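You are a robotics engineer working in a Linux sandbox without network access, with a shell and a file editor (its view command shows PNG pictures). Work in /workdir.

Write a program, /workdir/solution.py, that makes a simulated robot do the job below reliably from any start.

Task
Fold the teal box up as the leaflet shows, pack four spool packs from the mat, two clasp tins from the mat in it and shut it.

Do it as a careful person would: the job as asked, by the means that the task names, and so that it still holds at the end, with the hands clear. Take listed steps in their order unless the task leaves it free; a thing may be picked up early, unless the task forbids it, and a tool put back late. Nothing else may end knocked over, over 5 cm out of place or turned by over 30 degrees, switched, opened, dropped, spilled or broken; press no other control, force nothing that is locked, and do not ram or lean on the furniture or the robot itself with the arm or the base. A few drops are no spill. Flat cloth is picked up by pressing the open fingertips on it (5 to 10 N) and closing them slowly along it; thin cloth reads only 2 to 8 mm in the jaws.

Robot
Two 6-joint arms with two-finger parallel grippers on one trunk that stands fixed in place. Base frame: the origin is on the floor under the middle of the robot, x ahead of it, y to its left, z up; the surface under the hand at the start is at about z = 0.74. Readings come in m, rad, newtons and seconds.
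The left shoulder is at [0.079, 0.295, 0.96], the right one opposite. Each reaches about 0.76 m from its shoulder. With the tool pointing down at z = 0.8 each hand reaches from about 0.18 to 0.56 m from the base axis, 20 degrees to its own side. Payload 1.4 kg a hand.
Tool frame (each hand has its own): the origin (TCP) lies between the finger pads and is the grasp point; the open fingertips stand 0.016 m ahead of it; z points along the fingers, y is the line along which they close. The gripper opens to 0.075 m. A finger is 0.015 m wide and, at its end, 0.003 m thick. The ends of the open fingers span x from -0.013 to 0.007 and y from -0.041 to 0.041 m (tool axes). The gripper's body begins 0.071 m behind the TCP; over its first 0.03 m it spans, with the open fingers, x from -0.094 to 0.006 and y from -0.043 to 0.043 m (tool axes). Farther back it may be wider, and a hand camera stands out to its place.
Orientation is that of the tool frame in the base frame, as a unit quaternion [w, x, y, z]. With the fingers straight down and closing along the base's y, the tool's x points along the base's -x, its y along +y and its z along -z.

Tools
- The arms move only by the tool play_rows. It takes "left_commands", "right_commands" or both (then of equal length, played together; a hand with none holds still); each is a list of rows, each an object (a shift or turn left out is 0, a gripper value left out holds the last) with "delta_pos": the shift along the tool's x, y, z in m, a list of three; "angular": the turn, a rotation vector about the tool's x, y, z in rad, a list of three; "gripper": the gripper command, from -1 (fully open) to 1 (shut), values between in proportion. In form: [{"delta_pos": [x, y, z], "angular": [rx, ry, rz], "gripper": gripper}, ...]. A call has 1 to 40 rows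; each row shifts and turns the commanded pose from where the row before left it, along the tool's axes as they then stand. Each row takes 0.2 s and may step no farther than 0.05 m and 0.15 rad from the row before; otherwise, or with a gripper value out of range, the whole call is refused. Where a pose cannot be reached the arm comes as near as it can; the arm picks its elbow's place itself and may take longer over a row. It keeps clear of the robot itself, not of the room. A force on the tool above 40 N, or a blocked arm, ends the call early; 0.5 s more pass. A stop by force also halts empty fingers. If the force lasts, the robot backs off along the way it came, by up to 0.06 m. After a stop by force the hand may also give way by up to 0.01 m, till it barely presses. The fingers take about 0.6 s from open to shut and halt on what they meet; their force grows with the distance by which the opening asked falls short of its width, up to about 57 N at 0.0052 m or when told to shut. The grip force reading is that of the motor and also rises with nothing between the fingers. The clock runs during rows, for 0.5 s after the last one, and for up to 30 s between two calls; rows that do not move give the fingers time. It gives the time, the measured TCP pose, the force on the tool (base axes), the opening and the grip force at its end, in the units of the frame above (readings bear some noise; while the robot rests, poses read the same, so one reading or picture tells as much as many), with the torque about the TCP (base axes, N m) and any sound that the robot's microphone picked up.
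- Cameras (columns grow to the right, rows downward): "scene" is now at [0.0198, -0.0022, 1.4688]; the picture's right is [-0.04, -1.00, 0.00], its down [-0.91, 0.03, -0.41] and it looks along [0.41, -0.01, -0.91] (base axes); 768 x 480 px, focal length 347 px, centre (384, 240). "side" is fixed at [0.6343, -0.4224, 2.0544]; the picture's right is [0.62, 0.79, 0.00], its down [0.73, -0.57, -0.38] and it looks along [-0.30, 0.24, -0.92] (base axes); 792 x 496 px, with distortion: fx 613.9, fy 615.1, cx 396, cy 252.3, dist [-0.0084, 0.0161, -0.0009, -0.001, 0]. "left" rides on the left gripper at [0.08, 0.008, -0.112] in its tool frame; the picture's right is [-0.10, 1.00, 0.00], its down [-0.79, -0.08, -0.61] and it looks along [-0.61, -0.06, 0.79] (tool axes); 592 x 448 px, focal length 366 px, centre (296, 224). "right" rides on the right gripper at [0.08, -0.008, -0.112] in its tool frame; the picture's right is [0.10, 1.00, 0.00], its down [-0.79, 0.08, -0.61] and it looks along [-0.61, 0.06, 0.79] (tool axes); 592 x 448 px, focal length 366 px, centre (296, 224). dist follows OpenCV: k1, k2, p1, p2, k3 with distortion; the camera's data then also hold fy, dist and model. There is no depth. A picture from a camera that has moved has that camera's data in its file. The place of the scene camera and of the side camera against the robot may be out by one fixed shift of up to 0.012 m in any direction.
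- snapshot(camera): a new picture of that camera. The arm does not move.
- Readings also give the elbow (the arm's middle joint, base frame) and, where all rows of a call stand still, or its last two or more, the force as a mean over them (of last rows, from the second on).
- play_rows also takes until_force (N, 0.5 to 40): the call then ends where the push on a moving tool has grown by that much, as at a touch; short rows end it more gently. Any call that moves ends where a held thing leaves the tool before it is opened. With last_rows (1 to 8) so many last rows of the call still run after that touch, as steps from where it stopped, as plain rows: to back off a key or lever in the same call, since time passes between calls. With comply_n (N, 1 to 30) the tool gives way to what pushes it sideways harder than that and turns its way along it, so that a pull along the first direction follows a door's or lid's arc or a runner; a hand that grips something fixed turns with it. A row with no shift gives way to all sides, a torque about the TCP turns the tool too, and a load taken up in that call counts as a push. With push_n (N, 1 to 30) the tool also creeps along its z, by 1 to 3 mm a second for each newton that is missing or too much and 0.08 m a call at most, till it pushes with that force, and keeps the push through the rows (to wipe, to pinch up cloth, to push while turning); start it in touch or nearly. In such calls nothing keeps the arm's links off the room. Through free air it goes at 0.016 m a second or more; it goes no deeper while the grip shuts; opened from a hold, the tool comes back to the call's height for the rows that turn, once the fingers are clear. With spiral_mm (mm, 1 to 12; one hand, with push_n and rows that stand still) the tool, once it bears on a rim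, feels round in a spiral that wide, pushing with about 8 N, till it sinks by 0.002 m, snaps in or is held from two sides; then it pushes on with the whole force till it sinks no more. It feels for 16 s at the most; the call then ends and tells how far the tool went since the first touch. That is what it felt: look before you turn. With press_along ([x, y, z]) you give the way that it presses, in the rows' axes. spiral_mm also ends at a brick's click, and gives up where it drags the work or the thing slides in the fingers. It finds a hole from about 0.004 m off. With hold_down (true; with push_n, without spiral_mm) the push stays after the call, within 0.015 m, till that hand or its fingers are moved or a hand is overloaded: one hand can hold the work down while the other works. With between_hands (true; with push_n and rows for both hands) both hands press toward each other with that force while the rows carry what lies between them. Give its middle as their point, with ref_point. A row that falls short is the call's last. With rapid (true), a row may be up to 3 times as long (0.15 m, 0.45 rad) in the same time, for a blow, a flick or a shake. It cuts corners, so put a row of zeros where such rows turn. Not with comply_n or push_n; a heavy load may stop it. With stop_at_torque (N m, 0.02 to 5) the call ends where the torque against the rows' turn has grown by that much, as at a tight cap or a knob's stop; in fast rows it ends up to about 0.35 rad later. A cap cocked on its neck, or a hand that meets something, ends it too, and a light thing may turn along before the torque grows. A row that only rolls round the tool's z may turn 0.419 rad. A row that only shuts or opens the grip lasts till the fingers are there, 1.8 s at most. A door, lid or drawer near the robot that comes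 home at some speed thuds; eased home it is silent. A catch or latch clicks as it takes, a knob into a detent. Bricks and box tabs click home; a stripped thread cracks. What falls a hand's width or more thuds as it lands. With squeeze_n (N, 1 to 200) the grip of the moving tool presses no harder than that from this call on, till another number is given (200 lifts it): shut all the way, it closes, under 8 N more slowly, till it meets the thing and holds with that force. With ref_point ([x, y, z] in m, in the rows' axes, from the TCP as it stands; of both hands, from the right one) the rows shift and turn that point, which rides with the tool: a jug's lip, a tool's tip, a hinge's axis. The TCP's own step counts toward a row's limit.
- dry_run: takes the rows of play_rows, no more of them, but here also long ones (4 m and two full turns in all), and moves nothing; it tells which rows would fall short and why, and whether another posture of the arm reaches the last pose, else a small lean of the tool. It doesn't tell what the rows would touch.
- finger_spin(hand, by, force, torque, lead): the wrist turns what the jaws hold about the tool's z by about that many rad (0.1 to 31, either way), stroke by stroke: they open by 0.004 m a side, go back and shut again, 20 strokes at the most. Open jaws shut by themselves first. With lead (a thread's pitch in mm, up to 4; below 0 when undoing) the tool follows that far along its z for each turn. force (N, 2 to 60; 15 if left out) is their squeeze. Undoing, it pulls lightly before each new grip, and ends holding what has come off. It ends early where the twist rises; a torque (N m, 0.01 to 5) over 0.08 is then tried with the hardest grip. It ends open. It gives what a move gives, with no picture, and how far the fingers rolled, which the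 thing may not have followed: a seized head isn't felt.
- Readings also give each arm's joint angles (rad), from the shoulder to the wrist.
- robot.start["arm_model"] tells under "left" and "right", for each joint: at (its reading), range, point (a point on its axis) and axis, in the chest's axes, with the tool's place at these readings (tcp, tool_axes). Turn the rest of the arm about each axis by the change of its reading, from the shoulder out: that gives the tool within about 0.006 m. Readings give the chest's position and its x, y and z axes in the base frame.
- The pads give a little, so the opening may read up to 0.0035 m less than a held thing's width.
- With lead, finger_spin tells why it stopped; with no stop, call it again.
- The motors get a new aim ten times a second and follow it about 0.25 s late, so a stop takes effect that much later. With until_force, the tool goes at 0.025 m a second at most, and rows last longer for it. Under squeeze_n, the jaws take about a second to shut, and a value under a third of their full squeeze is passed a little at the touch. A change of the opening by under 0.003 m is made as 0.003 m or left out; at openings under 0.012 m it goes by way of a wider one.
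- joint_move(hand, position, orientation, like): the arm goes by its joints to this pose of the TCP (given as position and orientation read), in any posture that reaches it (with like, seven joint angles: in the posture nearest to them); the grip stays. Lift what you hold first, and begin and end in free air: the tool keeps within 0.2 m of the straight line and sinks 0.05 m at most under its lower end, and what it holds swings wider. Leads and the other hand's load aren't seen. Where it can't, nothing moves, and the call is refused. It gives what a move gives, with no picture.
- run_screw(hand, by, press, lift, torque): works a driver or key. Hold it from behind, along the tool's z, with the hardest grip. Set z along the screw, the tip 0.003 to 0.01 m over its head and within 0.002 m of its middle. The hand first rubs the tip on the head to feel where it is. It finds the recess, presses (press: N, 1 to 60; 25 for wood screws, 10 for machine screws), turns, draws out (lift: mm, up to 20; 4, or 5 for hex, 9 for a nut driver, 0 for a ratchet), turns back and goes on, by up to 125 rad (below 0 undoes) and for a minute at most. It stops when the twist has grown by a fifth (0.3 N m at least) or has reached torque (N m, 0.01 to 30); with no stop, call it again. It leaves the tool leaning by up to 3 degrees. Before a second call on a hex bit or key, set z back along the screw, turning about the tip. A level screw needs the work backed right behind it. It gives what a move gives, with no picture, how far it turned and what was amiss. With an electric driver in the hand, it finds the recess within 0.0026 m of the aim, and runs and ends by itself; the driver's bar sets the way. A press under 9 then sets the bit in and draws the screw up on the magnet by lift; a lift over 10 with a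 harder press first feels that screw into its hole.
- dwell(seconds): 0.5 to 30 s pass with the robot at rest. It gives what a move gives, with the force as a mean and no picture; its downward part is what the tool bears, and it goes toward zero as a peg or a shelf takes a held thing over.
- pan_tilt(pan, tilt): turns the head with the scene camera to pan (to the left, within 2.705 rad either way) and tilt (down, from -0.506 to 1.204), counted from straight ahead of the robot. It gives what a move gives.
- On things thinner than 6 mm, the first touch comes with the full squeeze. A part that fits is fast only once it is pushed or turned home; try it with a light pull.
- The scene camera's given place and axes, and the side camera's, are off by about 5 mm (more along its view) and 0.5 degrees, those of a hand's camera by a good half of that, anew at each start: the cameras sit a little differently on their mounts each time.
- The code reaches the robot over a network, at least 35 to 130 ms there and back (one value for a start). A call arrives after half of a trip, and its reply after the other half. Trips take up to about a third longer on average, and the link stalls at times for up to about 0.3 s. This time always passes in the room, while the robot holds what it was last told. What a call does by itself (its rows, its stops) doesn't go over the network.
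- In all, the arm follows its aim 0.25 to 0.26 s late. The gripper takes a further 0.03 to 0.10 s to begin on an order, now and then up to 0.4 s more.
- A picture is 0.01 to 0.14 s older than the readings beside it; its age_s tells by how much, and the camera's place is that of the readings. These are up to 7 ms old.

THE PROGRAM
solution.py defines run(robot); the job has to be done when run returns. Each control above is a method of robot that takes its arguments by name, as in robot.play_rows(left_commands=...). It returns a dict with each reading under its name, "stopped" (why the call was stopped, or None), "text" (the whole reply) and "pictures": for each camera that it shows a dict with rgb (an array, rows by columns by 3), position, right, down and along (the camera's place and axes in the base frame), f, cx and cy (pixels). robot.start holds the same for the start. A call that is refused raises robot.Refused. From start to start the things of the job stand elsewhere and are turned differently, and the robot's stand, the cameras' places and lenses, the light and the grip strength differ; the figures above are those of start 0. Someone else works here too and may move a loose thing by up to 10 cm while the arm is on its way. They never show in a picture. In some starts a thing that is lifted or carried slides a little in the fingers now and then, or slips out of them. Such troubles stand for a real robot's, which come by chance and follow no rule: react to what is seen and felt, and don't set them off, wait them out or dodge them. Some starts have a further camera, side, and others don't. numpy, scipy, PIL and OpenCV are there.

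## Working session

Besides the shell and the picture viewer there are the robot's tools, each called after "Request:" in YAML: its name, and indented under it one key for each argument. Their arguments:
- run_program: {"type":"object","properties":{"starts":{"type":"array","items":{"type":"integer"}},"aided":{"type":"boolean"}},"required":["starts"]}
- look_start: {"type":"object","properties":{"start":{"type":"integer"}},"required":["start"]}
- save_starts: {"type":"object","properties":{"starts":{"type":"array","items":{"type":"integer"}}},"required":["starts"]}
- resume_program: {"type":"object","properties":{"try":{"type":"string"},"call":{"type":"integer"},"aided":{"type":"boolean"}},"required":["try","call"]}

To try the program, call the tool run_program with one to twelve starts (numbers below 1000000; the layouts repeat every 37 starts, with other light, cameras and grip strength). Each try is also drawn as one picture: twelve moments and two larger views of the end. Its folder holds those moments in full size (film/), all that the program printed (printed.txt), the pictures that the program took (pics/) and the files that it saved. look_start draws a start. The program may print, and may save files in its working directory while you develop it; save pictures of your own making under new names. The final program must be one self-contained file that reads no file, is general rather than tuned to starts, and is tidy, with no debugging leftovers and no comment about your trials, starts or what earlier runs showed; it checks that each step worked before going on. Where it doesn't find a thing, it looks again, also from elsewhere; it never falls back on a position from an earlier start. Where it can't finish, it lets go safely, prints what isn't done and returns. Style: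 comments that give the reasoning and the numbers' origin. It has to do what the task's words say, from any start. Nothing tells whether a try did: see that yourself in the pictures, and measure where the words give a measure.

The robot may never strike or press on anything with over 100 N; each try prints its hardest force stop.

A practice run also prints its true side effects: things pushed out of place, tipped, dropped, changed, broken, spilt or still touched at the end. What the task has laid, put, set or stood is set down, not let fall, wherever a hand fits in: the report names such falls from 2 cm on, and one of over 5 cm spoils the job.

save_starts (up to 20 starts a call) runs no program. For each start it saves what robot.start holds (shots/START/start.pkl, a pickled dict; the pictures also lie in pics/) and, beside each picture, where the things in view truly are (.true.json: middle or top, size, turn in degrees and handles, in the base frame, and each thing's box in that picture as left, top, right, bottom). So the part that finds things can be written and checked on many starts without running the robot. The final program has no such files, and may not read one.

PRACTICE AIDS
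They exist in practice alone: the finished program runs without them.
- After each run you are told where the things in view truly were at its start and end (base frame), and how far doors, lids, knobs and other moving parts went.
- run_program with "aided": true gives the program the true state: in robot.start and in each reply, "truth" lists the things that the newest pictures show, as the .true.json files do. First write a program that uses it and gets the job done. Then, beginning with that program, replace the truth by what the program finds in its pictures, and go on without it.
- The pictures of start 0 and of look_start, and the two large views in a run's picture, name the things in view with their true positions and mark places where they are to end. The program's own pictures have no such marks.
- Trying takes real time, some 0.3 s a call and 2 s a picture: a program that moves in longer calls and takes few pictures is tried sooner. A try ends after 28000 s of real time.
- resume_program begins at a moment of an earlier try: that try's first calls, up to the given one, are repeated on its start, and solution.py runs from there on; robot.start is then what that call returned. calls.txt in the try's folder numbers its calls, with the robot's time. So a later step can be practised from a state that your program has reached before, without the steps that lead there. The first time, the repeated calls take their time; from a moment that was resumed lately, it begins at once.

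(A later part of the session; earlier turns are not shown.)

```bash
cd /workdir; cat dev/w.py; cat mk.sh; cat /tmp/ed.py; cat dev/sim.py; cat dev/simall.sh
```

```text
# ---- development wrapper (never part of the final program)
import pickle,sys,time,glob,traceback,builtins
np.set_printoptions(precision=3,suppress=True,linewidth=250)
RESUME=None; STOP=None; FIRST=None
LOGF=open('log.txt','a'); G={'n':0,'stage':0,'last':{},'t0':time.time(),'steps':[],'off':None,'known':{}}
def log(*a): builtins.print(*a,file=LOGF,flush=True)
def print(*a): log('PRINT',*a); builtins.print(G['n'],*[str(x)[:110] for x in a])
AB={'far wall':'fW','near wall':'nW','far front ear':'ffe','near front ear':'nfe','far back ear':'fbe','near back ear':'nbe','front wall':'FW','wall top':'wt','inner wall':'iw','back wall':'BW','lid':'lid','flap':'fl','far wing':'fg','near wing':'ng'}
def truth():
    T={t['name'][9:]:t for t in G['last'].get('truth',[]) if t['name'].startswith('teal box')}; s={}
    for k,t in T.items():
        if k=='': s.update(x=t['centre'][0],y=t['centre'][1],yaw=t['yaw']%360-180,tilt=t.get('tilt',0))
        elif 'now' in t: s[k.replace('left side','far wall').replace('right side','near wall').replace('left','far').replace('right','near').replace('lid w','w').replace('lid f','f')]=t['now']
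    for k,v in s.items(): G['known'][k]=v
    return {**{k:v for k,v in G['known'].items() if k in AB},**s}
def show(s):
    if not s: return ''
    return ('[%.0f %.0f %.0f%s] '%(s['x']*1e3,s['y']*1e3,s['yaw'],' T%d'%s['tilt'] if s.get('tilt') else '') if 'x' in s else '')+' '.join('%s=%.0f'%(a,s[k]) for k,a in AB.items() if abs(s.get(k,0))>1.5)
class Spy:
    def __init__(s,r): s.r=r; s.start=r.start; s.Refused=r.Refused; G['last']=r.start
    def __getattr__(s,k):
        def f(**kw):
            G['n']+=1
            try: r=getattr(s.r,k)(**kw)
            except s.Refused as e: log(G['n'],'REFUSED',k,str(e)[:200]); raise
            G['last']={**G['last'],**r}; truth()
            if r.get('stopped') or r.get('heard'): log(G['n'],'   !',r.get('stopped'),r.get('heard'))
            return r
        return f
def wrap(cls,name):
    def deco(g):
        f=getattr(cls,name); setattr(cls,name,lambda *a,**k:g(f,*a,**k))
    return deco
@wrap(Rig,'play')
def _(f,rig,steps,**o):
    fr=sys._getframe(2); names=[]
    while fr and len(names)<2:
        if fr.f_code.co_name not in('<lambda>','_','go','swing','lead'): names.append('%s:%d'%(fr.f_code.co_name,fr.f_lineno))
        fr=fr.f_back
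    try: f(rig,steps,**o)
    finally:
        b=G['bench']; out=[]; R=frame_of(b.box).R if b.box else np.eye(3)
        for side in steps:
            a=rig.arms[side]; p=a.pose().p; t=frame_of(b.box).local(p) if b.box else p
            lag=(np.linalg.norm(a.commanded[0]-a.reading[0])*1e3,np.linalg.norm(rotvec(a.commanded[1]@a.reading[1].T))*100)
            out.append(('lag%.0f/%.0f '%lag if lag[0]>60 or lag[1]>20 else '')+'%s(%s) e(%s) g%.1f/%.0f F(%s)'%(side[0].upper(),*(' '.join('%.0f'%x for x in v) for v in(t*1e3,(p-a.goal.p)@R*1e3)),a.opening*1e3,a.grip,' '.join('%.0f'%x for x in np.array(G['last'][side+'_wrist_force'])@R)))
        log(G['n'],'%.0fs'%G['last'].get('clock',0),'<'.join(names),*out,show(truth()) if not names[0].startswith('travel') else '')
def save(b):
    d={k:v for k,v in b.__dict__.items() if k not in('robot','rig','arms','items','packed','mat','misses')}
    flat=lambda it:it and (it.kind.name,)+tuple(it[1:])
    arms={s:{k:(tuple(v) if isinstance(v,Aim) else v) for k,v in a.__dict__.items()} for s,a in b.arms.items()}
    pickle.dump((d,arms,b.rig.heard,[list(map(flat,l)) for l in(b.items,b.packed,[b.mat])],G['stage'],G['off']),open('state%d.pkl'%G['n'],'wb'))
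def restore(b,file):
    d,arms,b.rig.heard,lists,G['stage'],G['off']=pickle.load(open(file,'rb')); b.__dict__.update(d); K={k.name:k for k in(PACK,TIN,DARK_MAT)}
    b.items,b.packed,(b.mat,)=[[it and Item(K[it[0]],*it[1:]) for it in l] for l in lists]
    for s,a in b.arms.items(): a.__dict__.update(arms[s]); a.goal=Aim(*a.goal)
@wrap(Bench,'look')
def _(f,b,expected=None):
    t0=time.time(); before=b.box; v=f(b,expected); T=truth(); d={}
    if 'x' in T:
        if G['off'] is None: G['off']={k:b.box[k]-T[k] for k in('x','y','yaw')}
        d={k:b.box[k]-T[k]-G['off'].get(k,0) for k in T if k in b.box}
    log(G['n'],'LOOK',show(b.box),'| err',show(d),'| items',len(b.items),len(b.packed),'ov %.2f'%v.overlap(b.box)[0],'%.0fs/%.0fs'%(time.time()-t0,time.time()-G['t0']))
    if b.packed or G['stage']==7:
        log('   est',[(i.kind.name[0],round(i.x*1e3),round(i.y*1e3),round(i.yaw)) for i in b.items])
        if 'x' in T: log('   true',[(t['name'][0],*(round(float(x)*1e3) for x in frame_of(T).local(np.array([*t['centre'][:2],t['foot_top_z'][0]]))),round((t['yaw']-T['yaw']+90)%180-90),t.get('tilt')) for t in G['last']['truth'] if t['name'] in('spool pack','clasp tin')])
    pickle.dump((b.box,T,G['off'],dict(before=before,expected=expected,png=cv2.imencode('.png',v.rgb)[1],known=cv2.imencode('.png',v.known.astype(np.uint8))[1],f=v.f,centre=v.centre,place=v.place,axes=v.axes)),open('look%d.pkl'%G['n'],'wb')); save(b); return v
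@wrap(Bench,'calibrate')
def _(f,b,arm):
    r=f(b,arm); log('CAL',arm.side,r,np.degrees(arm.errors[:6]).round(1),(arm.errors[6:9]*1e3).round(1)); return r
def perform(b,step,choice,wary,f=perform):
    log('STEP',step.name,'m=%.2f s=%.2f'%(choice.margin,choice.score),'/'.join('%s%+d,%d'%(c[0],w.flip,w.lean) for c,w in zip(choice.cast,choice.ways)),show(step.leaves))
    r=f(b,step,choice,wary); G['steps'].append(AB.get(step.name,step.name[0])+('%.0f'%b.box[step.name] if step.name in b.box else '')); return r
def move_item(b,t,f=move_item):
    log('ITEM',t.start.item.kind.name,t.side,t.lean,'s=%.2f'%t.score,np.array(t.start.item[1:]),t.start.heading,'->',np.array(t.end.item[1:]),t.end.heading); G['steps'].append('i'+t.side[0]); f(b,t)
def run(robot):
    G['bench']=b=Bench(Spy(robot))
    if RESUME:
        key=(round(robot.start['clock'])); 
        for run_,n in RESUME:
            restore(b,glob.glob(f'/workdir/runs/{run_}*/state{n}.pkl')[0]); G['n']=n
    try:
        for G['stage'] in range(G['stage'] if FIRST is None else FIRST,len(STAGES) if STOP is None else STOP):
            log('STAGE',STAGES[G['stage']].__name__); STAGES[G['stage']](b)
        print('DONE')
    except (GiveUp,Setback,robot.Refused) as reason:
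        b.back_off(); print(f'Not done: {reason}.')
    except Exception:
        log(traceback.format_exc()); builtins.print(traceback.format_exc()[-400:])
    log('STEPS',*G['steps']); builtins.print(*G['steps'],'|',show(b.box),'%.0fs'%(time.time()-G['t0']))
#!/bin/bash
# mk.sh ["python line"]: development build; mk.sh final: the program itself
cd /workdir
if [ "$1" = final ]; then cat src/p[0-9]*.py > solution.py; else { cat src/p[0-9]*.py dev/w.py; echo "$1"; } > solution.py; fi
(cd /tmp && python3 -c "exec(compile(open('/workdir/solution.py').read(),'s','exec'))") && wc -l solution.py
def edit(p,*pairs):
    import glob
    p=glob.glob(f'/workdir/src/{p}*')[0] if '/' not in p else p
    s=open(p).read()
    for a,b in zip(pairs[::2],pairs[1::2]):
        assert s.count(a)==1,(p,s.count(a),a)
        s=s.replace(a,b)
    open(p,'w').write(s)
def between(p,a,b,new):
    import glob
    p=glob.glob(f'/workdir/src/{p}*')[0]
    s=open(p).read(); assert s.count(a)==1,(a,s.count(a)); i=s.index(a); j=s.index(b,i) if b else len(s)
    open(p,'w').write(s[:i]+new+s[j:])
# planner check: ideal arms, a box that does what each step expects
import sys,os
os.environ['OMP_NUM_THREADS']=os.environ['OPENBLAS_NUM_THREADS']='1'
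exec(open('/workdir/dev/lib.py').read()); exec(compile(open('/workdir/src/p9_main.py').read(),'p9_main.py','exec'))
cv2.setNumThreads(1)
class Fake:
    class Refused(Exception): pass
    def __init__(s,n): s.start=pickle.load(open(f'/workdir/shots/{n}/start.pkl','rb'))
S={}
def play(self,steps,carrying=False,**o):
    n=max(map(len,steps.values())); S['rows']+=n; S['calls']+=(n+39)//40
    for k in range(n):
        for side,own in steps.items(): self.arms[side].row(*own[min(k,len(own)-1)])
        if k%3==0 or k==n-1:
            d=apart(*(arm_balls(s,a.q_sent) for s,a in self.arms.items())); S['arms']=min(S['arms'],d)
            S['slack']=min(S['slack'],*(joint_slack(self.arms[s].q_wanted) for s in steps))
    for side in steps:
        a=self.arms[side]; a.q=a.q_wanted.copy(); a.opening=a.gap
        if o.get('squeeze_n')==20 and a.gap==0: S['held']=S['kind'].width-0.001
        if S.get('held'):
            if a.gap==0: a.opening=S['held']
            else: S['held']=0
    if S['step'] in('inner wall','tabs'): self.heard+='click'
Rig.play=play; Rig.sync=lambda s,side:None; Arm.links=lambda s:s.q
Bench.box_shift=lambda s:0; Bench.picture=lambda s,c:None; Bench.hand_view=lambda s,*a:None
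real_pin=pinpoint
def look(s,expected=None):
    before,s.box=s.box,{k:np.float64(v) for k,v in {**s.box,**(expected or {})}.items()}; s.park([before])
Bench.look=look
def travel(s,side,q,gap=None,states=(),wanted=0.02,f=Bench.travel):
    swing=s.rig.swing
    def spy(routes,gap=None):
        arm=s.arms[side]; card=cKDTree(frame_of(s.box).place(box_points(s.box))); last=arm.q_wanted; m=1
        for q in routes[side]:
            for b in np.linspace(last,q,12):
                c,r=hand_in_space(arm.tips_at(b)._replace(gap=max(arm.gap,gap or 0))); m=min(m,(np.minimum(s.room(c),card.query(c)[0])-r).min())
            last=q
        S['free']=min(S['free'],m); swing(routes,gap)
    s.rig.swing=spy; f(s,side,q,gap,states,wanted); s.rig.swing=swing
Bench.travel=travel
def fresh(name): S.update(step=name,arms=1,slack=1,free=1,t=time.process_time())
def report(text):
    bad=S['arms']<0.003 or S['slack']<0.0 or S['free']<0.004
    S['log'].append(f"{'!!' if bad else '  '} {text} arms {S['arms']*1e3:.0f} slack {S['slack']:.2f} free {S['free']*1e3:.0f} plan {S['t']-S['t0']:.1f}s run {time.process_time()-S['t']:.1f}s"); S['t0']=time.process_time()
real_perform=perform
def perform(bench,step,choice,wary):
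    fresh(step.name); r=real_perform(bench,step,choice,wary); b=bench.box; S['n'][step.name in('carry','drag')]+=1
    if step.name not in('carry','drag'): S['worst']=min(S['worst'],(round(float(choice.margin),2),step.name))
    report(f"{step.name:14s} m={choice.margin:.2f} s={choice.score:.2f} {'/'.join(f'{c[0]}{w.flip:+d},{w.lean}' for c,w in zip(choice.cast,choice.ways))} box({b['x']*1e3:.0f} {b['y']*1e3:.0f} {b['yaw']:.0f})"); return r
real_move=move_item
def move_item(bench,t):
    global pinpoint
    fresh('item'); S['kind']=t.start.item.kind; pinpoint=lambda v,item,w:(item,1)
    try: real_move(bench,t)
    finally: pinpoint=real_pin
    bench.items.remove(t.start.item); S['n'][2]+=t.end.item.foot!=BOARD
    if t.end.item.foot!=BOARD: bench.items.append(t.end.item)
    report(f"{t.start.item.kind.name} {t.side} lean {t.lean} s={t.score:.2f} m={t.start.margin:.2f}/{t.end.margin:.2f} ({t.start.item.x*1e3:.0f} {t.start.item.y*1e3:.0f})->({t.end.item.x*1e3:.0f} {t.end.item.y*1e3:.0f}){' relay' if t.end.item.foot!=BOARD else ''}")
def setup(n):
    S.update(rows=0,calls=0,log=[],n=[0,0,0],worst=(9,''),t0=time.process_time()); fresh('')
    b=Bench(Fake(n)); T=things(n); g=lambda k:[t for t in T if t['name']==k]; t=g('teal box')[0]
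    for a in b.arms.values(): a.errors=USUAL_ERRORS.copy()
    b.box={**dict.fromkeys(HINGED,0),'x':t['centre'][0],'y':t['centre'][1],'yaw':t['yaw']%360-180}
    F=pickle.load(open('/workdir/dev/furniture.pkl','rb'))[n]; b.edge,b.leaflet=F[:2]
    m=true_mat(T); b.mat=Item(DARK_MAT,*m['centre'][:2],m['yaw'],0)
    b.items=[Item(k,*t['centre'][:2],t['yaw']%180,MAT) for k,_ in ORDER for t in g(k.name)]
    b.rig.swing({side:[PARKED[side]] for side in SIDES}); return b
def go(n):
    b=setup(n); res='ok'; t0=time.process_time()
    try:
        for st in STAGES[2:]: st(b)
    except (GiveUp,Setback) as e: res='FAIL '+str(e)
    open(f'/tmp/w/sim{n}.txt','w').write('\n'.join(S['log'])+'\n')
    print(n,res,'edge %.3f'%b.edge,'steps,slides,relays',S['n'],'worst',S['worst'],'bad',sum(l[0]=='!' for l in S['log']),'rows',S['rows'],'cpu %.0f'%(time.process_time()-t0),flush=True)
if __name__=='__main__':
    for n in sys.argv[1:]: go(int(n))
#!/bin/bash
cd /workdir; python3 dev/sim.py $(seq 0 2 36) > /tmp/w/simA.txt 2>&1 &
python3 dev/sim.py $(seq 1 2 36) > /tmp/w/simB.txt 2>&1; wait
```

```bash
cd /workdir; cat src/p8*; cat src/p4*
```

```text
# -------------------------------------------------------------------- packing

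# Three rows on the base, from the back. The fingers fit beside each place, the wings and the flap pass
# outside them. The rows are close, so a pack is lowered a little ahead of its place and shoved back.
PLACES = [Item(kind, x, y, 0, BOARD) for kind, y in ((PACK, -0.057), (PACK, -0.01), (TIN, 0.042)) for x in (0.04, -0.04)]
SHOVE = {PACK.name: 0.008, TIN.name: 0}
OVER_ITEMS, OVER_WALLS = 0.046, 0.069  # heights of a carried item's foot: 0.012 over what it passes
LEANS = (0, 8, 16, 24, 32, 40, 47)

# heading: where the hand's camera points. The lean is the same all the way, so the item stays level.
Stance = namedtuple('Stance', 'margin item heading')
Transfer = namedtuple('Transfer', 'score side lean start end')


def grip_on(item, heading, lean, gap, height=0):
    R = upright(np.r_[ray(heading), 0], lean)
    return Aim(np.array([item.x, item.y, TABLE + item.foot + 0.007 + height]) + R[:, 2] * (0.007, 0.007, 0), R, gap)


def loading():
    """Only ever planned, so that the box is slid to where one hand reaches all its places."""
    def stroke(hand):
        frame = Frame(0, 0, 0)
        for place in PLACES:
            hand.go([frame.inward(grip_on(place, 90 * hand.way.flip, hand.way.lean, 0.06, up)) for up in (0, 0.075)])

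    ways = [Way(lean / 200, flip, lean) for flip in (1, -1) for lean in LEANS[:4]]
    return Step('packing', stroke, [ways], EITHER_HAND, {})


def ahead_of(bench, item):
    """Where an item that is to lie here gets lowered."""
    if item.foot != BOARD:
        return item
    x, y = ray(bench.box['yaw'] + 90) * SHOVE[item.kind.name]
    return item._replace(x=item.x + x, y=item.y + y)


def carry_aims(bench, lean, start, end):
    """As low as may be, so that an item that slips does not fall far."""
    swing, goal, aims = (end.heading - start.heading + 180) % 360 - 180, ahead_of(bench, end.item), []
    for k in np.linspace(0, 1, 9):
        x, y = np.add(np.multiply(start.item[1:3], 1 - k), np.multiply(goal[1:3], k))
        height = OVER_WALLS if bench.from_base(np.array([x, y, TABLE])) < 0.08 else OVER_ITEMS
        aims.append(grip_on(goal._replace(x=x, y=y, foot=0), start.heading + swing * k, lean, 0, height))
    return aims


class Packer:
    """Finds out, for the table as it is now, how an item can get into the box."""

    def __init__(self, bench):
        self.bench = bench
        self.card = cKDTree(frame_of(bench.box).place(box_points(bench.box)))
        self.stowed = list(map(bench.on_table, bench.packed))

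    def margin(self, side, aims, held):
        reach = joint_slack(self.bench.arms[side].rough(*map(np.array, list(zip(*aims))[:2]))).min() / 0.12
        if reach <= 0:
            return reach
        centres, radii = (np.concatenate(part) for part in zip(*map(hand_in_space, aims)))
        # The fingers are meant to come close to the base and to the table; the rest of the hand is not.
        high = centres[:, 2] > TABLE + 0.022
        room = np.min([self.bench.room(centres, held), np.where(high, self.card.query(centres)[0], 1),
                       np.where(radii > 0.012, centres[:, 2] - TABLE - MAT, 1)]
                      + [from_item(item, centres) for item in self.stowed], axis=0)
        return min(reach, ((room - radii).min() + 0.002) / 0.008)

    def stances(self, side, lean, item, held):
        """The two best ways for a hand to stand to an item, or to the place where it is to lie."""
        free = item.kind is TIN and (item is held or item.foot != BOARD)
        gap, found = min(WIDE, item.kind.width + (0.02 if item is held else 0.008)), []
        for heading in item.yaw + (np.arange(0, 360, 20) if free else np.array([90, -90])):
            aims = [grip_on(item, heading, lean, gap, height) for height in (0, 0.075)]
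            found.append(Stance(self.margin(side, aims, held), item, heading))
        return sorted((stance for stance in found if stance.margin > 0), key=lambda stance: -stance.margin)[:2]

    def transfer(self, item, goals, held=None):
        """The best way to take an item to one of these places, or None."""
        options = [Transfer(worth(min(start.margin, end.margin)) - lean / 200, side, lean, start, end)
                   for side, lean in product(SIDES, LEANS) for start in self.stances(side, lean, item, held or item)
                   for goal in goals for end in self.stances(side, lean, goal, held or item)]
        for option in sorted(options, key=lambda option: -option.score):
            aims = [aim._replace(gap=item.kind.width) for aim in carry_aims(self.bench, *option[2:])]
            if self.margin(option.side, aims, held or item) > 0.1:
                return option
        return None

    def places_for(self, item):
        """The free places in the hindmost row that is not full, if that row is for its kind."""
        free = [place for place in PLACES
                if all(np.hypot(place.x - other.x, place.y - other.y) > 0.03 for other in self.bench.packed)]
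        own = [place for place in free if place.kind is item.kind]
        return [self.bench.on_table(place) for place in own if place.y == own[0].y]

    def stopover(self, item, least):
        """A transfer to a free spot from which one of the hands can take the item on into the box."""
        bench = self.bench
        spots = np.array([(x, y, TABLE) for x, y in product(np.arange(0.28, 0.6, 0.02), np.arange(-0.2, 0.26, 0.02))])
        low = spots + UP * 0.01
        clear = np.min([bench.room(low, item) - 0.055, self.card.query(low)[0] - 0.07, bench.from_base(spots) - 0.07,
                        spots[:, 0] - bench.edge - 0.04, abs(bench.from_mat(spots)) - 0.025], axis=0) > 0
        for x, y, _ in sorted(spots[clear], key=lambda spot: np.hypot(spot[0] - 0.25, spot[1]))[:24:3]:
            for yaw in (90, 60, 120)[:1 if item.kind is TIN else 3]:
                there = item._replace(x=x, y=y, yaw=yaw, foot=bench.foot_at(x, y))
                first = self.transfer(item, [there])
                second = first and self.transfer(there, self.places_for(item), item)
                if second and min(first.score, second.score) > least:
                    return first
        return None

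    def next_transfer(self):
        """Packs before tins, as they lie behind them; the easiest first."""
        for kind, _ in ORDER:
            items = sorted((item for item in self.bench.items if item.kind is kind), key=lambda item: item.x)
            direct = [option for item in items for option in [self.transfer(item, self.places_for(item))] if option]
            best = max(direct, key=lambda option: option.score, default=None)
            if best and best.score > 0.2:
                return best
            for item in items:
                option = self.stopover(item, best.score + 0.15 if best else -1)
                if option:
                    return option
            if best:
                return best
        return None


def move_item(bench, transfer):
    _, side, lean, start, end = transfer
    arm, kind = bench.arms[side], start.item.kind

    def go(aims, **options):
        bench.rig.go({side: aims}, **options)

    def lower(item, heading, gap, **options):
        """Gives the item shifted by what the hand was found to be off, just above the others."""
        go([grip_on(item, heading, lean, gap, 0.036)], speed=0.01, **options)
        miss = 0.7 * (arm.pose().p - arm.goal.p)
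        item = item._replace(x=item.x - miss[0], y=item.y - miss[1], foot=item.foot - miss[2])
        go([grip_on(item, heading, lean, gap, height) for height in (0.03, 0)], speed=0.006, **options)
        return item

    def check_grip():
        if abs(arm.opening - kind.width + 0.001) > 0.006:
            raise Setback(f'the {kind.name} is not squarely in the jaws')

    def set_down(stance):
        ahead = ahead_of(bench, stance.item)
        item = lower(ahead, stance.heading, 0, carrying=True)
        item = item._replace(x=item.x + stance.item.x - ahead.x, y=item.y + stance.item.y - ahead.y)
        go([grip_on(item, stance.heading, lean, 0)], speed=0.004, carrying=True)
        arm.gap = arm.opening
        aim = grip_on(item, stance.heading, lean, min(WIDE, arm.opening + 0.009))
        go([aim] * 3 + [raised(aim, 0.075)], speed=0.012, squeeze_n=200)

    over = grip_on(start.item, start.heading, lean, WIDE, 0.04)
    bench.travel(side, arm.solve(over._replace(p=over.p - over.R[:, 2] * 0.04)), WIDE)
    bench.rig.sync(side)
    seen, contrast = pinpoint(bench.hand_view(arm, bench.picture(side), arm.links()), start.item, 0.016)
    if contrast < kind.least:
        raise Setback(f'the {kind.name} is no longer where it was')
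    start = start._replace(item=seen, heading=start.heading + (seen.yaw - start.item.yaw) * (kind is PACK))
    go([grip_on(lower(seen, start.heading, min(WIDE, kind.width + 0.02)), start.heading, lean, 0)] * 4,
       closing=1, squeeze_n=20)
    check_grip()
    try:
        go(carry_aims(bench, lean, start, end), speed=0.018, carrying=True)
        check_grip()
        set_down(end)
    except Setback:
        if arm.opening > 0.02 and arm.gap == 0:  # still held: put it back rather than let it fall
            p, R = arm.pose()[:2]
            here = Stance(0, seen._replace(x=p[0], y=p[1]), bearing(R[:, 0]))
            go(carry_aims(bench, lean, here, start), speed=0.012, carrying=True)
            set_down(start)
        raise


# ---------------------------------------------------------------------- items

MAT, MAT_HALF = 0.005, np.array([0.088, 0.135])  # its thickness and half sides


def pinkness(rgb):
    """About 0.4 on the spools' thread, 0.1 at most on all else."""
    r, g, b = np.moveaxis(rgb.astype(np.float32), -1, 0)
    return np.maximum(r - g, 0) / (r + g + b + 30)


def lightness(rgb):
    """A logarithm, so that contrasts are the same in sun and shade."""
    return np.log(rgb.astype(np.float32).mean(axis=-1) + 20)


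def spool_marks(along):
    """Points on the upper side of a pack's two spools (0.029 across, side by side along x)."""
    return [(middle + 0.0135 * np.sin(a), y, 0.0145 + 0.0135 * np.cos(a))
            for middle in (-0.0145, 0.0145) for a in (-0.9, -0.3, 0.3, 0.9) for y in along]


def border_marks(x, y, z):
    """Points along a rectangle of these half sides."""
    return [(a * x, b * y, z) for s in (-1, 1) for k in (-0.7, 0, 0.7) for a, b in ((s, k), (k, s))]


# A thing is told by a feature that is high at some marks on it and low at others: a pack by the
# thread that shows on both sides of its 0.019 band, a tin by the 0.028 x 0.016 label on its grey
# round lid. It is gripped across its width, along x. least is about what empty places score at the most.
Kind = namedtuple('Kind', 'name width length height rounding feature high low least')
PACK = Kind('spool pack', 0.058, 0.044, 0.029, 0, pinkness, spool_marks((-0.0125, 0.0125)),
            spool_marks((-0.006, 0.006)) + [(x, y, 0.022) for x in (-0.035, 0.035) for y in (-0.0125, 0.0125)] * 2, 0.03)
TIN = Kind('clasp tin', 0.043, 0.043, 0.023, 0.0215, lightness, border_marks(0.0115, 0.0058, 0.023),
           border_marks(0.0172, 0.0112, 0.023), 0.22)
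DARK_MAT = Kind('mat', *MAT_HALF * 2, MAT, 0, lightness,
                *([mark for off in (0.003, 0.01) for mark in border_marks(*MAT_HALF + s * off, 0)] for s in (1, -1)), 0)
Item = namedtuple('Item', 'kind x y yaw foot')


def from_item(item, points):
    kind, local = item.kind, (points - (item.x, item.y, TABLE + item.foot)) @ turn(UP, item.yaw)
    beyond = np.maximum(abs(local[..., :2]) - (kind.width / 2, kind.length / 2) + kind.rounding, 0)
    return np.maximum(np.hypot(beyond[..., 0], beyond[..., 1]) - kind.rounding, local[..., 2] - kind.height)


def match(view, kind, xs, ys, yaws, foot):
    """Contrast between a kind's high and low marks, for each turn and place."""
    distance = np.linalg.norm(view.place - (xs.mean(), ys.mean(), TABLE))
    image = cv2.GaussianBlur(kind.feature(view.rgb), (0, 0), 0.001 * view.f / distance)
    scores = []
    for yaw in yaws:
        high, low = (np.array([view.from_above(image, xs + x, ys + y, foot + z)
                               for x, y, z in np.array(marks) @ turn(UP, yaw).T]) for marks in (kind.high, kind.low))
        scores.append(high.mean(axis=0) - low.mean(axis=0) - low.std(axis=0) - 0.25 * high.std(axis=0))
    if not kind.rounding:
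        return np.array(scores)
    # In shade or glare the label hardly stands out from the glossy lid, but the lid's round outline does.
    inside, outside = (np.array([view.from_above(image, xs + x, ys + y, foot + kind.height)
                                 for x, y in ray(np.arange(0, 360, 24)).T * (kind.rounding + off)])
                       for off in (-0.004, 0.0045))
    return np.array(scores) + np.maximum(abs((inside - outside).mean(axis=0)) - (inside - outside).std(axis=0), 0)


def pinpoint(view, item, within):
    """The item's best fit near where it was thought to be, and its contrast there."""
    for reach, turns in ((within, 18), (within / 4, 6)):
        steps = np.linspace(-1, 1, 13)
        xs, ys, yaws = item.x + steps * reach, item.y + steps * reach, item.yaw + steps[::2] * turns
        scores = match(view, item.kind, xs, ys, yaws, item.foot)
        k, i, j = np.unravel_index(scores.argmax(), scores.shape)
        item = item._replace(x=xs[i], y=ys[j], yaw=yaws[k])
    return item, scores.max()


def find(view, kind, count, xs, ys, foot_at, taken=()):
    """Up to count things of a kind, best first, but none where one is taken already."""
    yaws = np.arange(0, 180, 15)
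    scores = match(view, kind, xs, ys, yaws, MAT)
    best, found = scores.max(axis=0), []
    for other in taken:
        best[np.hypot(xs[:, None] - other.x, ys - other.y) < 0.036] = -1
    for _ in range(count + 2):
        i, j = np.unravel_index(best.argmax(), best.shape)
        found.append(pinpoint(view, Item(kind, xs[i], ys[j], yaws[scores[:, i, j].argmax()], foot_at(xs[i], ys[j])), 0.008))
        best[np.hypot(xs[:, None] - xs[i], ys - ys[j]) < 0.036] = -1
    return [item for item, score in sorted(found, key=lambda fit: -fit[1])[:count] if score > kind.least]
```

```bash
cd /workdir; cat src/p5*
```

```text
# ---------------------------------------------------------------------- bench

ORDER = [(PACK, 4), (TIN, 2)]
HEAD_PANS, HEAD_TILT = (-0.15, 0.25, -0.55), 1.08  # the first one shows the table between both shoulders
# What to expect of an arm's errors (task: 2 to 6 degrees, some mm); the shoulder always hangs a little.
USUAL_ERRORS = np.r_[0, -0.02, np.zeros(13)]
ERROR_SPREAD = np.repeat([0.06, 0.02, 0.01, 0.004], [6, 3, 3, 3])
REPEAT_SPREAD = np.repeat([0.003, 0.0009], 3)  # play and friction leave this much (rad, m) of a pose to chance


def hand_in_space(aim):
    balls = hand_balls(aim.gap)
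    return aim.p + balls[:, :3] @ aim.R.T, balls[:, 3]


class Bench:
    """The table and what is on it, as the pictures have shown it, and the arms' ways over it."""

    def __init__(self, robot):
        self.robot, self.rig = robot, Rig(robot)
        self.arms = self.rig.arms
        self.eye = np.zeros(3), np.eye(3)  # the head camera's shift and turn from where it is said to be
        self.box, self.items, self.packed = None, [], []
        self.misses = []  # the steps that did not work, and how they were tried
        self.edge = self.leaflet = self.mat = self.pan = None

    # Pictures

    def picture(self, camera):
        return self.robot.snapshot(camera=camera)['pictures'][camera]

    def turn_head(self, pan):
        self.rig.take(self.robot.pan_tilt(pan=pan, tilt=HEAD_TILT))

    def head_view(self):
        view = View(self.picture('scene'))
        view.place, view.axes = view.place + self.eye[0], view.axes @ self.eye[1]
        for side, arm in self.arms.items():
            view.hide_balls(*arm_balls(side, arm.true_angles(arm.q)))
            view.hide_balls(*hand_in_space(arm.pose()))
            view.hide_balls(np.linspace(*forward(side, arm.q)[2][1:3], 7), np.full(7, 0.045))
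        return self.hide_others(view)

    def hand_view(self, arm, picture, q, shrink=1):
        view = View(picture, *arm.lens_at(q), shrink)
        p, R = arm.tips_at(q)[:2]
        outline = np.array([(-0.006, 0.006), (0.012, 0.006), (0.045, -0.075), (-0.006, -0.075)])
        for s in (-1, 1):
            view.hide_polygon(p + np.c_[np.full(4, 0.012), s * (outline[:, 0] + arm.opening / 2), outline[:, 1]] @ R.T)
        view.known[int(0.72 * len(view.known)):] = 0  # the gripper's rail
        return self.hide_others(view)

    def hide_others(self, view):
        """The leaflet's drawings are teal too, and packed items cover the card."""
        if self.leaflet is not None:
            foot, right, left = self.leaflet
            view.hide_polygon(np.array([(foot + 0.12 * up, y, TABLE + up) for y, up in (
                (right, 0.012), (left, 0.012), (left, 0.4), (right, 0.4))]))
        for item in self.packed:
            view.hide_balls(frame_of(self.box).place([(item.x, item.y, 0.018)]), [0.03])
        return view

    # The first look

    def survey(self):
        self.rig.swing({side: [PARKED[side]] for side in SIDES})
        for self.pan in HEAD_PANS:
            self.turn_head(self.pan)
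            view = self.head_view()
            self.box = search_box(view, dict.fromkeys(HINGED, 0), range(-180, 180, 30))
            if self.box and view.overlap(self.box)[0] > 0.8:
                break
        else:
            raise GiveUp('the flat blank is not to be seen')
        place, axes = view.place, view.axes
        view.crop_to(frame_of(self.box).place(box_points(self.box)), 8)
        fit_camera(view, self.box, (2, 2, 1, 1, 1), (0.009, 0.007))
        self.eye = view.place - place, axes.T @ view.axes
        self.find_furniture(view)
        self.find_items(view)
        self.find_mat(view)

    def find_furniture(self, view):
        x, y = self.box['x'], self.box['y']
        # The table's edge runs along y: it is the first step in colour that most columns share.
        xs = np.arange(x - 0.05, 0.17, -0.002)
        top = cv2.GaussianBlur(view.from_above(view.rgb, xs, y + np.arange(-0.38, 0.38, 0.002)).astype(float), (0, 0), 1)
        steps = np.median(abs(top[4:] - top[:-4]).sum(axis=2), axis=1)
        self.edge = xs[3:][np.argmax(np.r_[steps, 99] > 40)]
        # The leaflet's foot is 0.033 nearer than its lowest drawings seem to lie on the table.
        count, labels, stats, _ = cv2.connectedComponentsWithStats((view.teal > 0.5).astype(np.uint8))
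        areas = stats[1:, cv2.CC_STAT_AREA]
        drawings = [view.on_level(np.argwhere(labels == k + 1)[:, ::-1])
                    for k in range(count - 1) if 40 < areas[k] < areas.max() / 4]
        lowest = sorted((d for d in drawings if d[:, 0].min() > x + 0.15), key=lambda d: d[:, 0].min())[:3]
        if lowest:
            points = np.vstack(lowest)
            self.leaflet = points[:, 0].min() - 0.033, points[:, 1].min() - 0.06, points[:, 1].max() + 0.09

    def find_mat(self, view):
        """It lies under the items, whose rows run along it."""
        if len(self.items) > 3:
            places = np.array([item[1:3] for item in self.items])
            along = np.linalg.svd(places - places.mean(axis=0))[2][0]
            mat = Item(DARK_MAT, *places.mean(axis=0), bearing(along) + 90, 0)
            self.mat = pinpoint(view, pinpoint(view, mat, 0.04)[0], 0.012)[0]

    def find_items(self, view):
        """The items that are not yet in the box."""
        far = self.leaflet[0] + 0.06 if self.leaflet else 0.8
        xs, ys = np.arange(self.edge, far, 0.004), np.arange(self.box['y'] - 0.1, 0.45, 0.004)
        self.items, taken = [], list(map(self.on_table, self.packed))
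        for kind, count in ORDER:
            count -= sum(item.kind is kind for item in self.packed)
            self.items += find(view, kind, count, xs, ys, self.foot_at, taken + self.items) if count else []

    def on_table(self, item):
        """An item of the box's frame in the base frame."""
        x, y, _ = frame_of(self.box).place((item.x, item.y, 0))
        return item._replace(x=x, y=y, yaw=item.yaw + self.box['yaw'])

    def in_box(self, item):
        x, y, _ = frame_of(self.box).local((item.x, item.y, TABLE))
        return item._replace(x=x, y=y, yaw=item.yaw - self.box['yaw'])

    # Room

    def from_mat(self, points):
        if self.mat is None:
            return np.ones(points.shape[:-1])
        return (abs(Frame(*self.mat[1:4]).local(points)[..., :2]) - MAT_HALF).max(axis=-1)

    def from_base(self, points):
        return (abs(frame_of(self.box).local(points)[..., :2]) - (SIDE_HINGE, FRONT_HINGE)).max(axis=-1)

    def foot_at(self, x, y):
        point = np.array([x, y, TABLE])
        return MAT if self.from_mat(point) < 0 else BOARD if self.from_base(point) < 0 else 0

    def footing(self, points):
        """How far points are from leaving the bare table."""
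        return np.minimum(points[..., 0] - self.edge, self.from_mat(points))

    def room(self, points, but=None):
        """Distance from the robot's body, the leaflet and the loose items."""
        (x, y, z), room = np.moveaxis(points, -1, 0), from_body(points)
        if self.leaflet:
            foot, right, left = self.leaflet
            room = np.minimum(room, np.maximum(foot + 0.12 * (z - TABLE) - x, np.maximum(right - y, y - left)))
        for item in self.items:
            if item is not but:
                room = np.minimum(room, from_item(item, points))
        return room

    # Moving through free air

    def travel(self, side, q, gap=None, states=(), wanted=0.02):
        """Swing an arm to a posture, by way of higher ones if the straight way is not clear."""
        arm, other = self.arms[side], self.arms[SIDES[side == 'left']]
        card = cKDTree(np.vstack([frame_of(state).place(box_points(state)) for state in (self.box, *states)]))
        others = [arm_balls(other.side, posture) for posture in (other.q_sent, other.true_angles(other.q))]
        span = max(arm.gap, gap or 0)

        def clearance(posture):
            centres, radii = hand_in_space(arm.tips_at(posture)._replace(gap=span))
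            room = np.minimum(self.room(centres), np.minimum(card.query(centres)[0], centres[:, 2] - TABLE))
            return min((room - radii).min(), body_room(side, posture, hull(span)),
                       *(apart(arm_balls(side, posture), balls) for balls in others))

        def vias(posture):
            p, R = arm.tips_at(posture)[:2]
            inward = (SHOULDER[side] - p) * (1, 1, 0)
            higher = [arm.rough(p + UP * up + inward * back, R) for up, back in ((0.05, 0), (0.1, 0.1), (0.17, 0.2))]
            tucked = np.r_[posture[0], -0.25, 0.05, 1.4, 0, posture[5]]
            return [[]] + [[via] for via in higher if joint_slack(via) > 0] + [[tucked]]

        def length(route):
            return np.linalg.norm(np.diff([arm.q_wanted] + route, axis=0) * (3, 3, 3, 1, 1, 0.5), axis=1).sum()

        def least(route):
            return min(clearance(between) for a, b in zip([arm.q_wanted] + route, route)
                       for between in np.linspace(a, b, int(abs(b - a).max() / 0.07) + 3)[1:])

        wanted = min(wanted, clearance(arm.q_wanted) - 0.002, clearance(q) - 0.002)
        tried = []
        for route in sorted((a + b + [q] for a, b in product(vias(arm.q_wanted), vias(q))), key=length):
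            tried.append((least(route), route))
            if tried[-1][0] >= wanted:
                break
        self.rig.swing({side: max(tried, key=lambda pair: pair[0])[1]}, gap)

    def park(self, states=()):
        """The hand that is nearer to its own side goes first."""
        for side in sorted(SIDES, key=lambda side: abs(self.arms[side].q[0] - PARKED[side][0])):
            for _ in range(3):
                if abs(self.arms[side].q_wanted - PARKED[side]).max() > 0.01:
                    try:
                        self.travel(side, PARKED[side], states=states, wanted=0.03)
                        self.rig.sync(side)
                    except Setback:
                        self.back_off()

    def back_off(self):
        """After a stroke went wrong: let go, and draw the fingers out the way they point."""
        for side, arm in self.arms.items():
            p, R = arm.pose()[:2]
            if p[2] < TABLE + 0.2:
                arm.settle()
                arm.gap = arm.opening
                for aim in (Aim(p, R, min(WIDE, arm.opening + 0.03)), Aim(p - R[:, 2] * 0.04 + UP * 0.01, R),
                            Aim(p - R[:, 2] * 0.05 + UP * 0.06, R)):
                    try:
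                        self.rig.go({side: [aim]}, squeeze_n=200)
                    except Setback:
                        continue

    # Keeping track of the box

    def look(self, expected=None):
        """Park and fit the box anew; expected: the angles that the last stroke was to leave."""
        before, self.box = self.box, {**self.box, **(expected or {})}
        moved = {name: before[name] for name in expected or () if name in PANELS}
        self.park([before])
        for pan in (self.pan, *HEAD_PANS):
            if pan != self.pan:
                self.turn_head(pan)
            view = self.head_view()
            state = refit_box(view, self.box, moved)
            if view.overlap(state)[0] < 0.85:
                found = search_box(view, state, state['yaw'] + np.array([-40, -20, 0, 20, 40]))
                state = min(state, refit_box(view, found or state, {name: before[name] for name in HINGED}),
                            key=lambda fit: misfit_of(view, fit))
            if pan != self.pan:
                self.turn_head(self.pan)
            if view.overlap(state)[0] > 0.7:
                self.box = state
                self.find_items(view)
                return view
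        raise GiveUp('the box is not to be seen')

    def box_shift(self):
        """How far the box is from where it was, seen past the arms."""
        view = self.head_view()
        view.crop_to(frame_of(self.box).place(box_points(self.box)), 48)
        found = fit_box(view, self.box, {'x': 0.03, 'y': 0.03, 'yaw': 10}, (8, 8, 8, 4, 4, 2, 2))
        return np.hypot(found['x'] - self.box['x'], found['y'] - self.box['y'])

    # Calibration

    def sighting_postures(self, arm, count):
        """Postures, as unlike as may be, from which the hand camera sees many corners of the blank."""
        chance, n = np.random.default_rng(0), 8000
        p = np.c_[chance.uniform(0.25, 0.6, n), self.box['y'] + chance.uniform(-0.3, 0.5, n),
                  TABLE + chance.uniform(0.075, 0.15, n)]
        R = (Rotation.from_rotvec(chance.uniform(-0.75, 0.75, (n, 3)) * (1, 1, 0))
             * Rotation.from_rotvec(chance.uniform(-np.pi, np.pi, (n, 1)) * UP)).as_matrix() @ upright(-X)
        q, balls = arm.rough(p, R), hand_balls(0)
        centres = p[:, None] + balls[:, :3] @ R.transpose(0, 2, 1)
        # As yet the hand may be 0.03 from where it is thought to be.
        free = (np.minimum(self.room(centres) - 0.035, centres[..., 2] - TABLE - 0.065) - balls[:, 3]).min(axis=1) > 0
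        corners = frame_of(self.box).place(np.vstack([np.pad(panel.outline[panel.cut], ((0, 0), (0, 1)))
                                                      for panel in PANELS.values()]))
        seen = (corners - (p + R @ (LENS_PLACE[arm.side] - UP * TIP))[:, None]) @ (R @ LENS_AXES[arm.side])
        across, down = (seen[..., k] / np.maximum(seen[..., 2], 0.001) for k in (0, 1))
        in_view = ((abs(across) < 0.75) & (down > -0.56) & (down < np.minimum(0.2, 0.8 * abs(across) - 0.2))
                   & (seen[..., 2] < 0.45)).sum(axis=1) * (free & (joint_slack(q) > 0.15))
        q, weights = q[in_view >= min(14, in_view.max() * 0.7)], np.array([2, 2, 2, 1, 1, 0.7])
        chosen = [q[np.linalg.norm(q[:, 4:], axis=1).argmin()]]
        while len(chosen) < count:
            chosen.append(q[cdist(q * weights, np.array(chosen) * weights).min(axis=1).argmax()])
        for k in range(1, count):  # on to the nearest each time
            chosen[k:] = sorted(chosen[k:], key=lambda posture: abs(posture - chosen[k - 1]).max())
        return chosen

    def calibrate(self, arm):
        """Fit the arm's errors to where its camera is found to be, over the flat blank."""
        def sight(q, picture, cells):
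            view = self.hand_view(arm, picture, q, shrink=2)
            view.crop_to(frame_of(self.box).place(box_points(self.box)), 40)
            spread = np.linalg.inv(fit_camera(view, self.box, cells)) + np.diag(REPEAT_SPREAD ** 2)
            return q, view.place, view.axes, np.linalg.cholesky(np.linalg.inv(spread)).T

        def misses(errors):
            return np.array([weight @ np.r_[rotvec(lens[1].T @ axes), place - lens[0]]
                             for q, place, axes, weight in sightings for lens in [arm.lens_at(q, errors)]])

        def residuals(errors):
            miss = misses(errors)
            damping = (1 + np.square(miss).sum(axis=1, keepdims=True) / 20) ** 0.35  # a bad fit counts less
            return np.r_[(miss / damping).ravel(), (errors - USUAL_ERRORS) / ERROR_SPREAD]

        def update():
            arm.errors = least_squares(residuals, arm.errors, x_scale=ERROR_SPREAD, max_nfev=15).x

        shots, sightings = [], []
        for q in self.sighting_postures(arm, 16):
            try:
                self.travel(arm.side, q, gap=0, wanted=0.045)
            except Setback:
                self.back_off()
                continue
            shots.append((arm.links(), self.picture(arm.side)))
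            sightings.append(sight(*shots[-1], (8, 8, 8, 8, 4, 4, 2)))
            update()
        if len(shots) < 10:
            return False
        sightings = [sight(*shot, (4, 2, 2, 1, 1)) for shot in shots]
        update()
        self.park()
        return np.median(np.linalg.norm(misses(arm.errors), axis=1)) < 8
```

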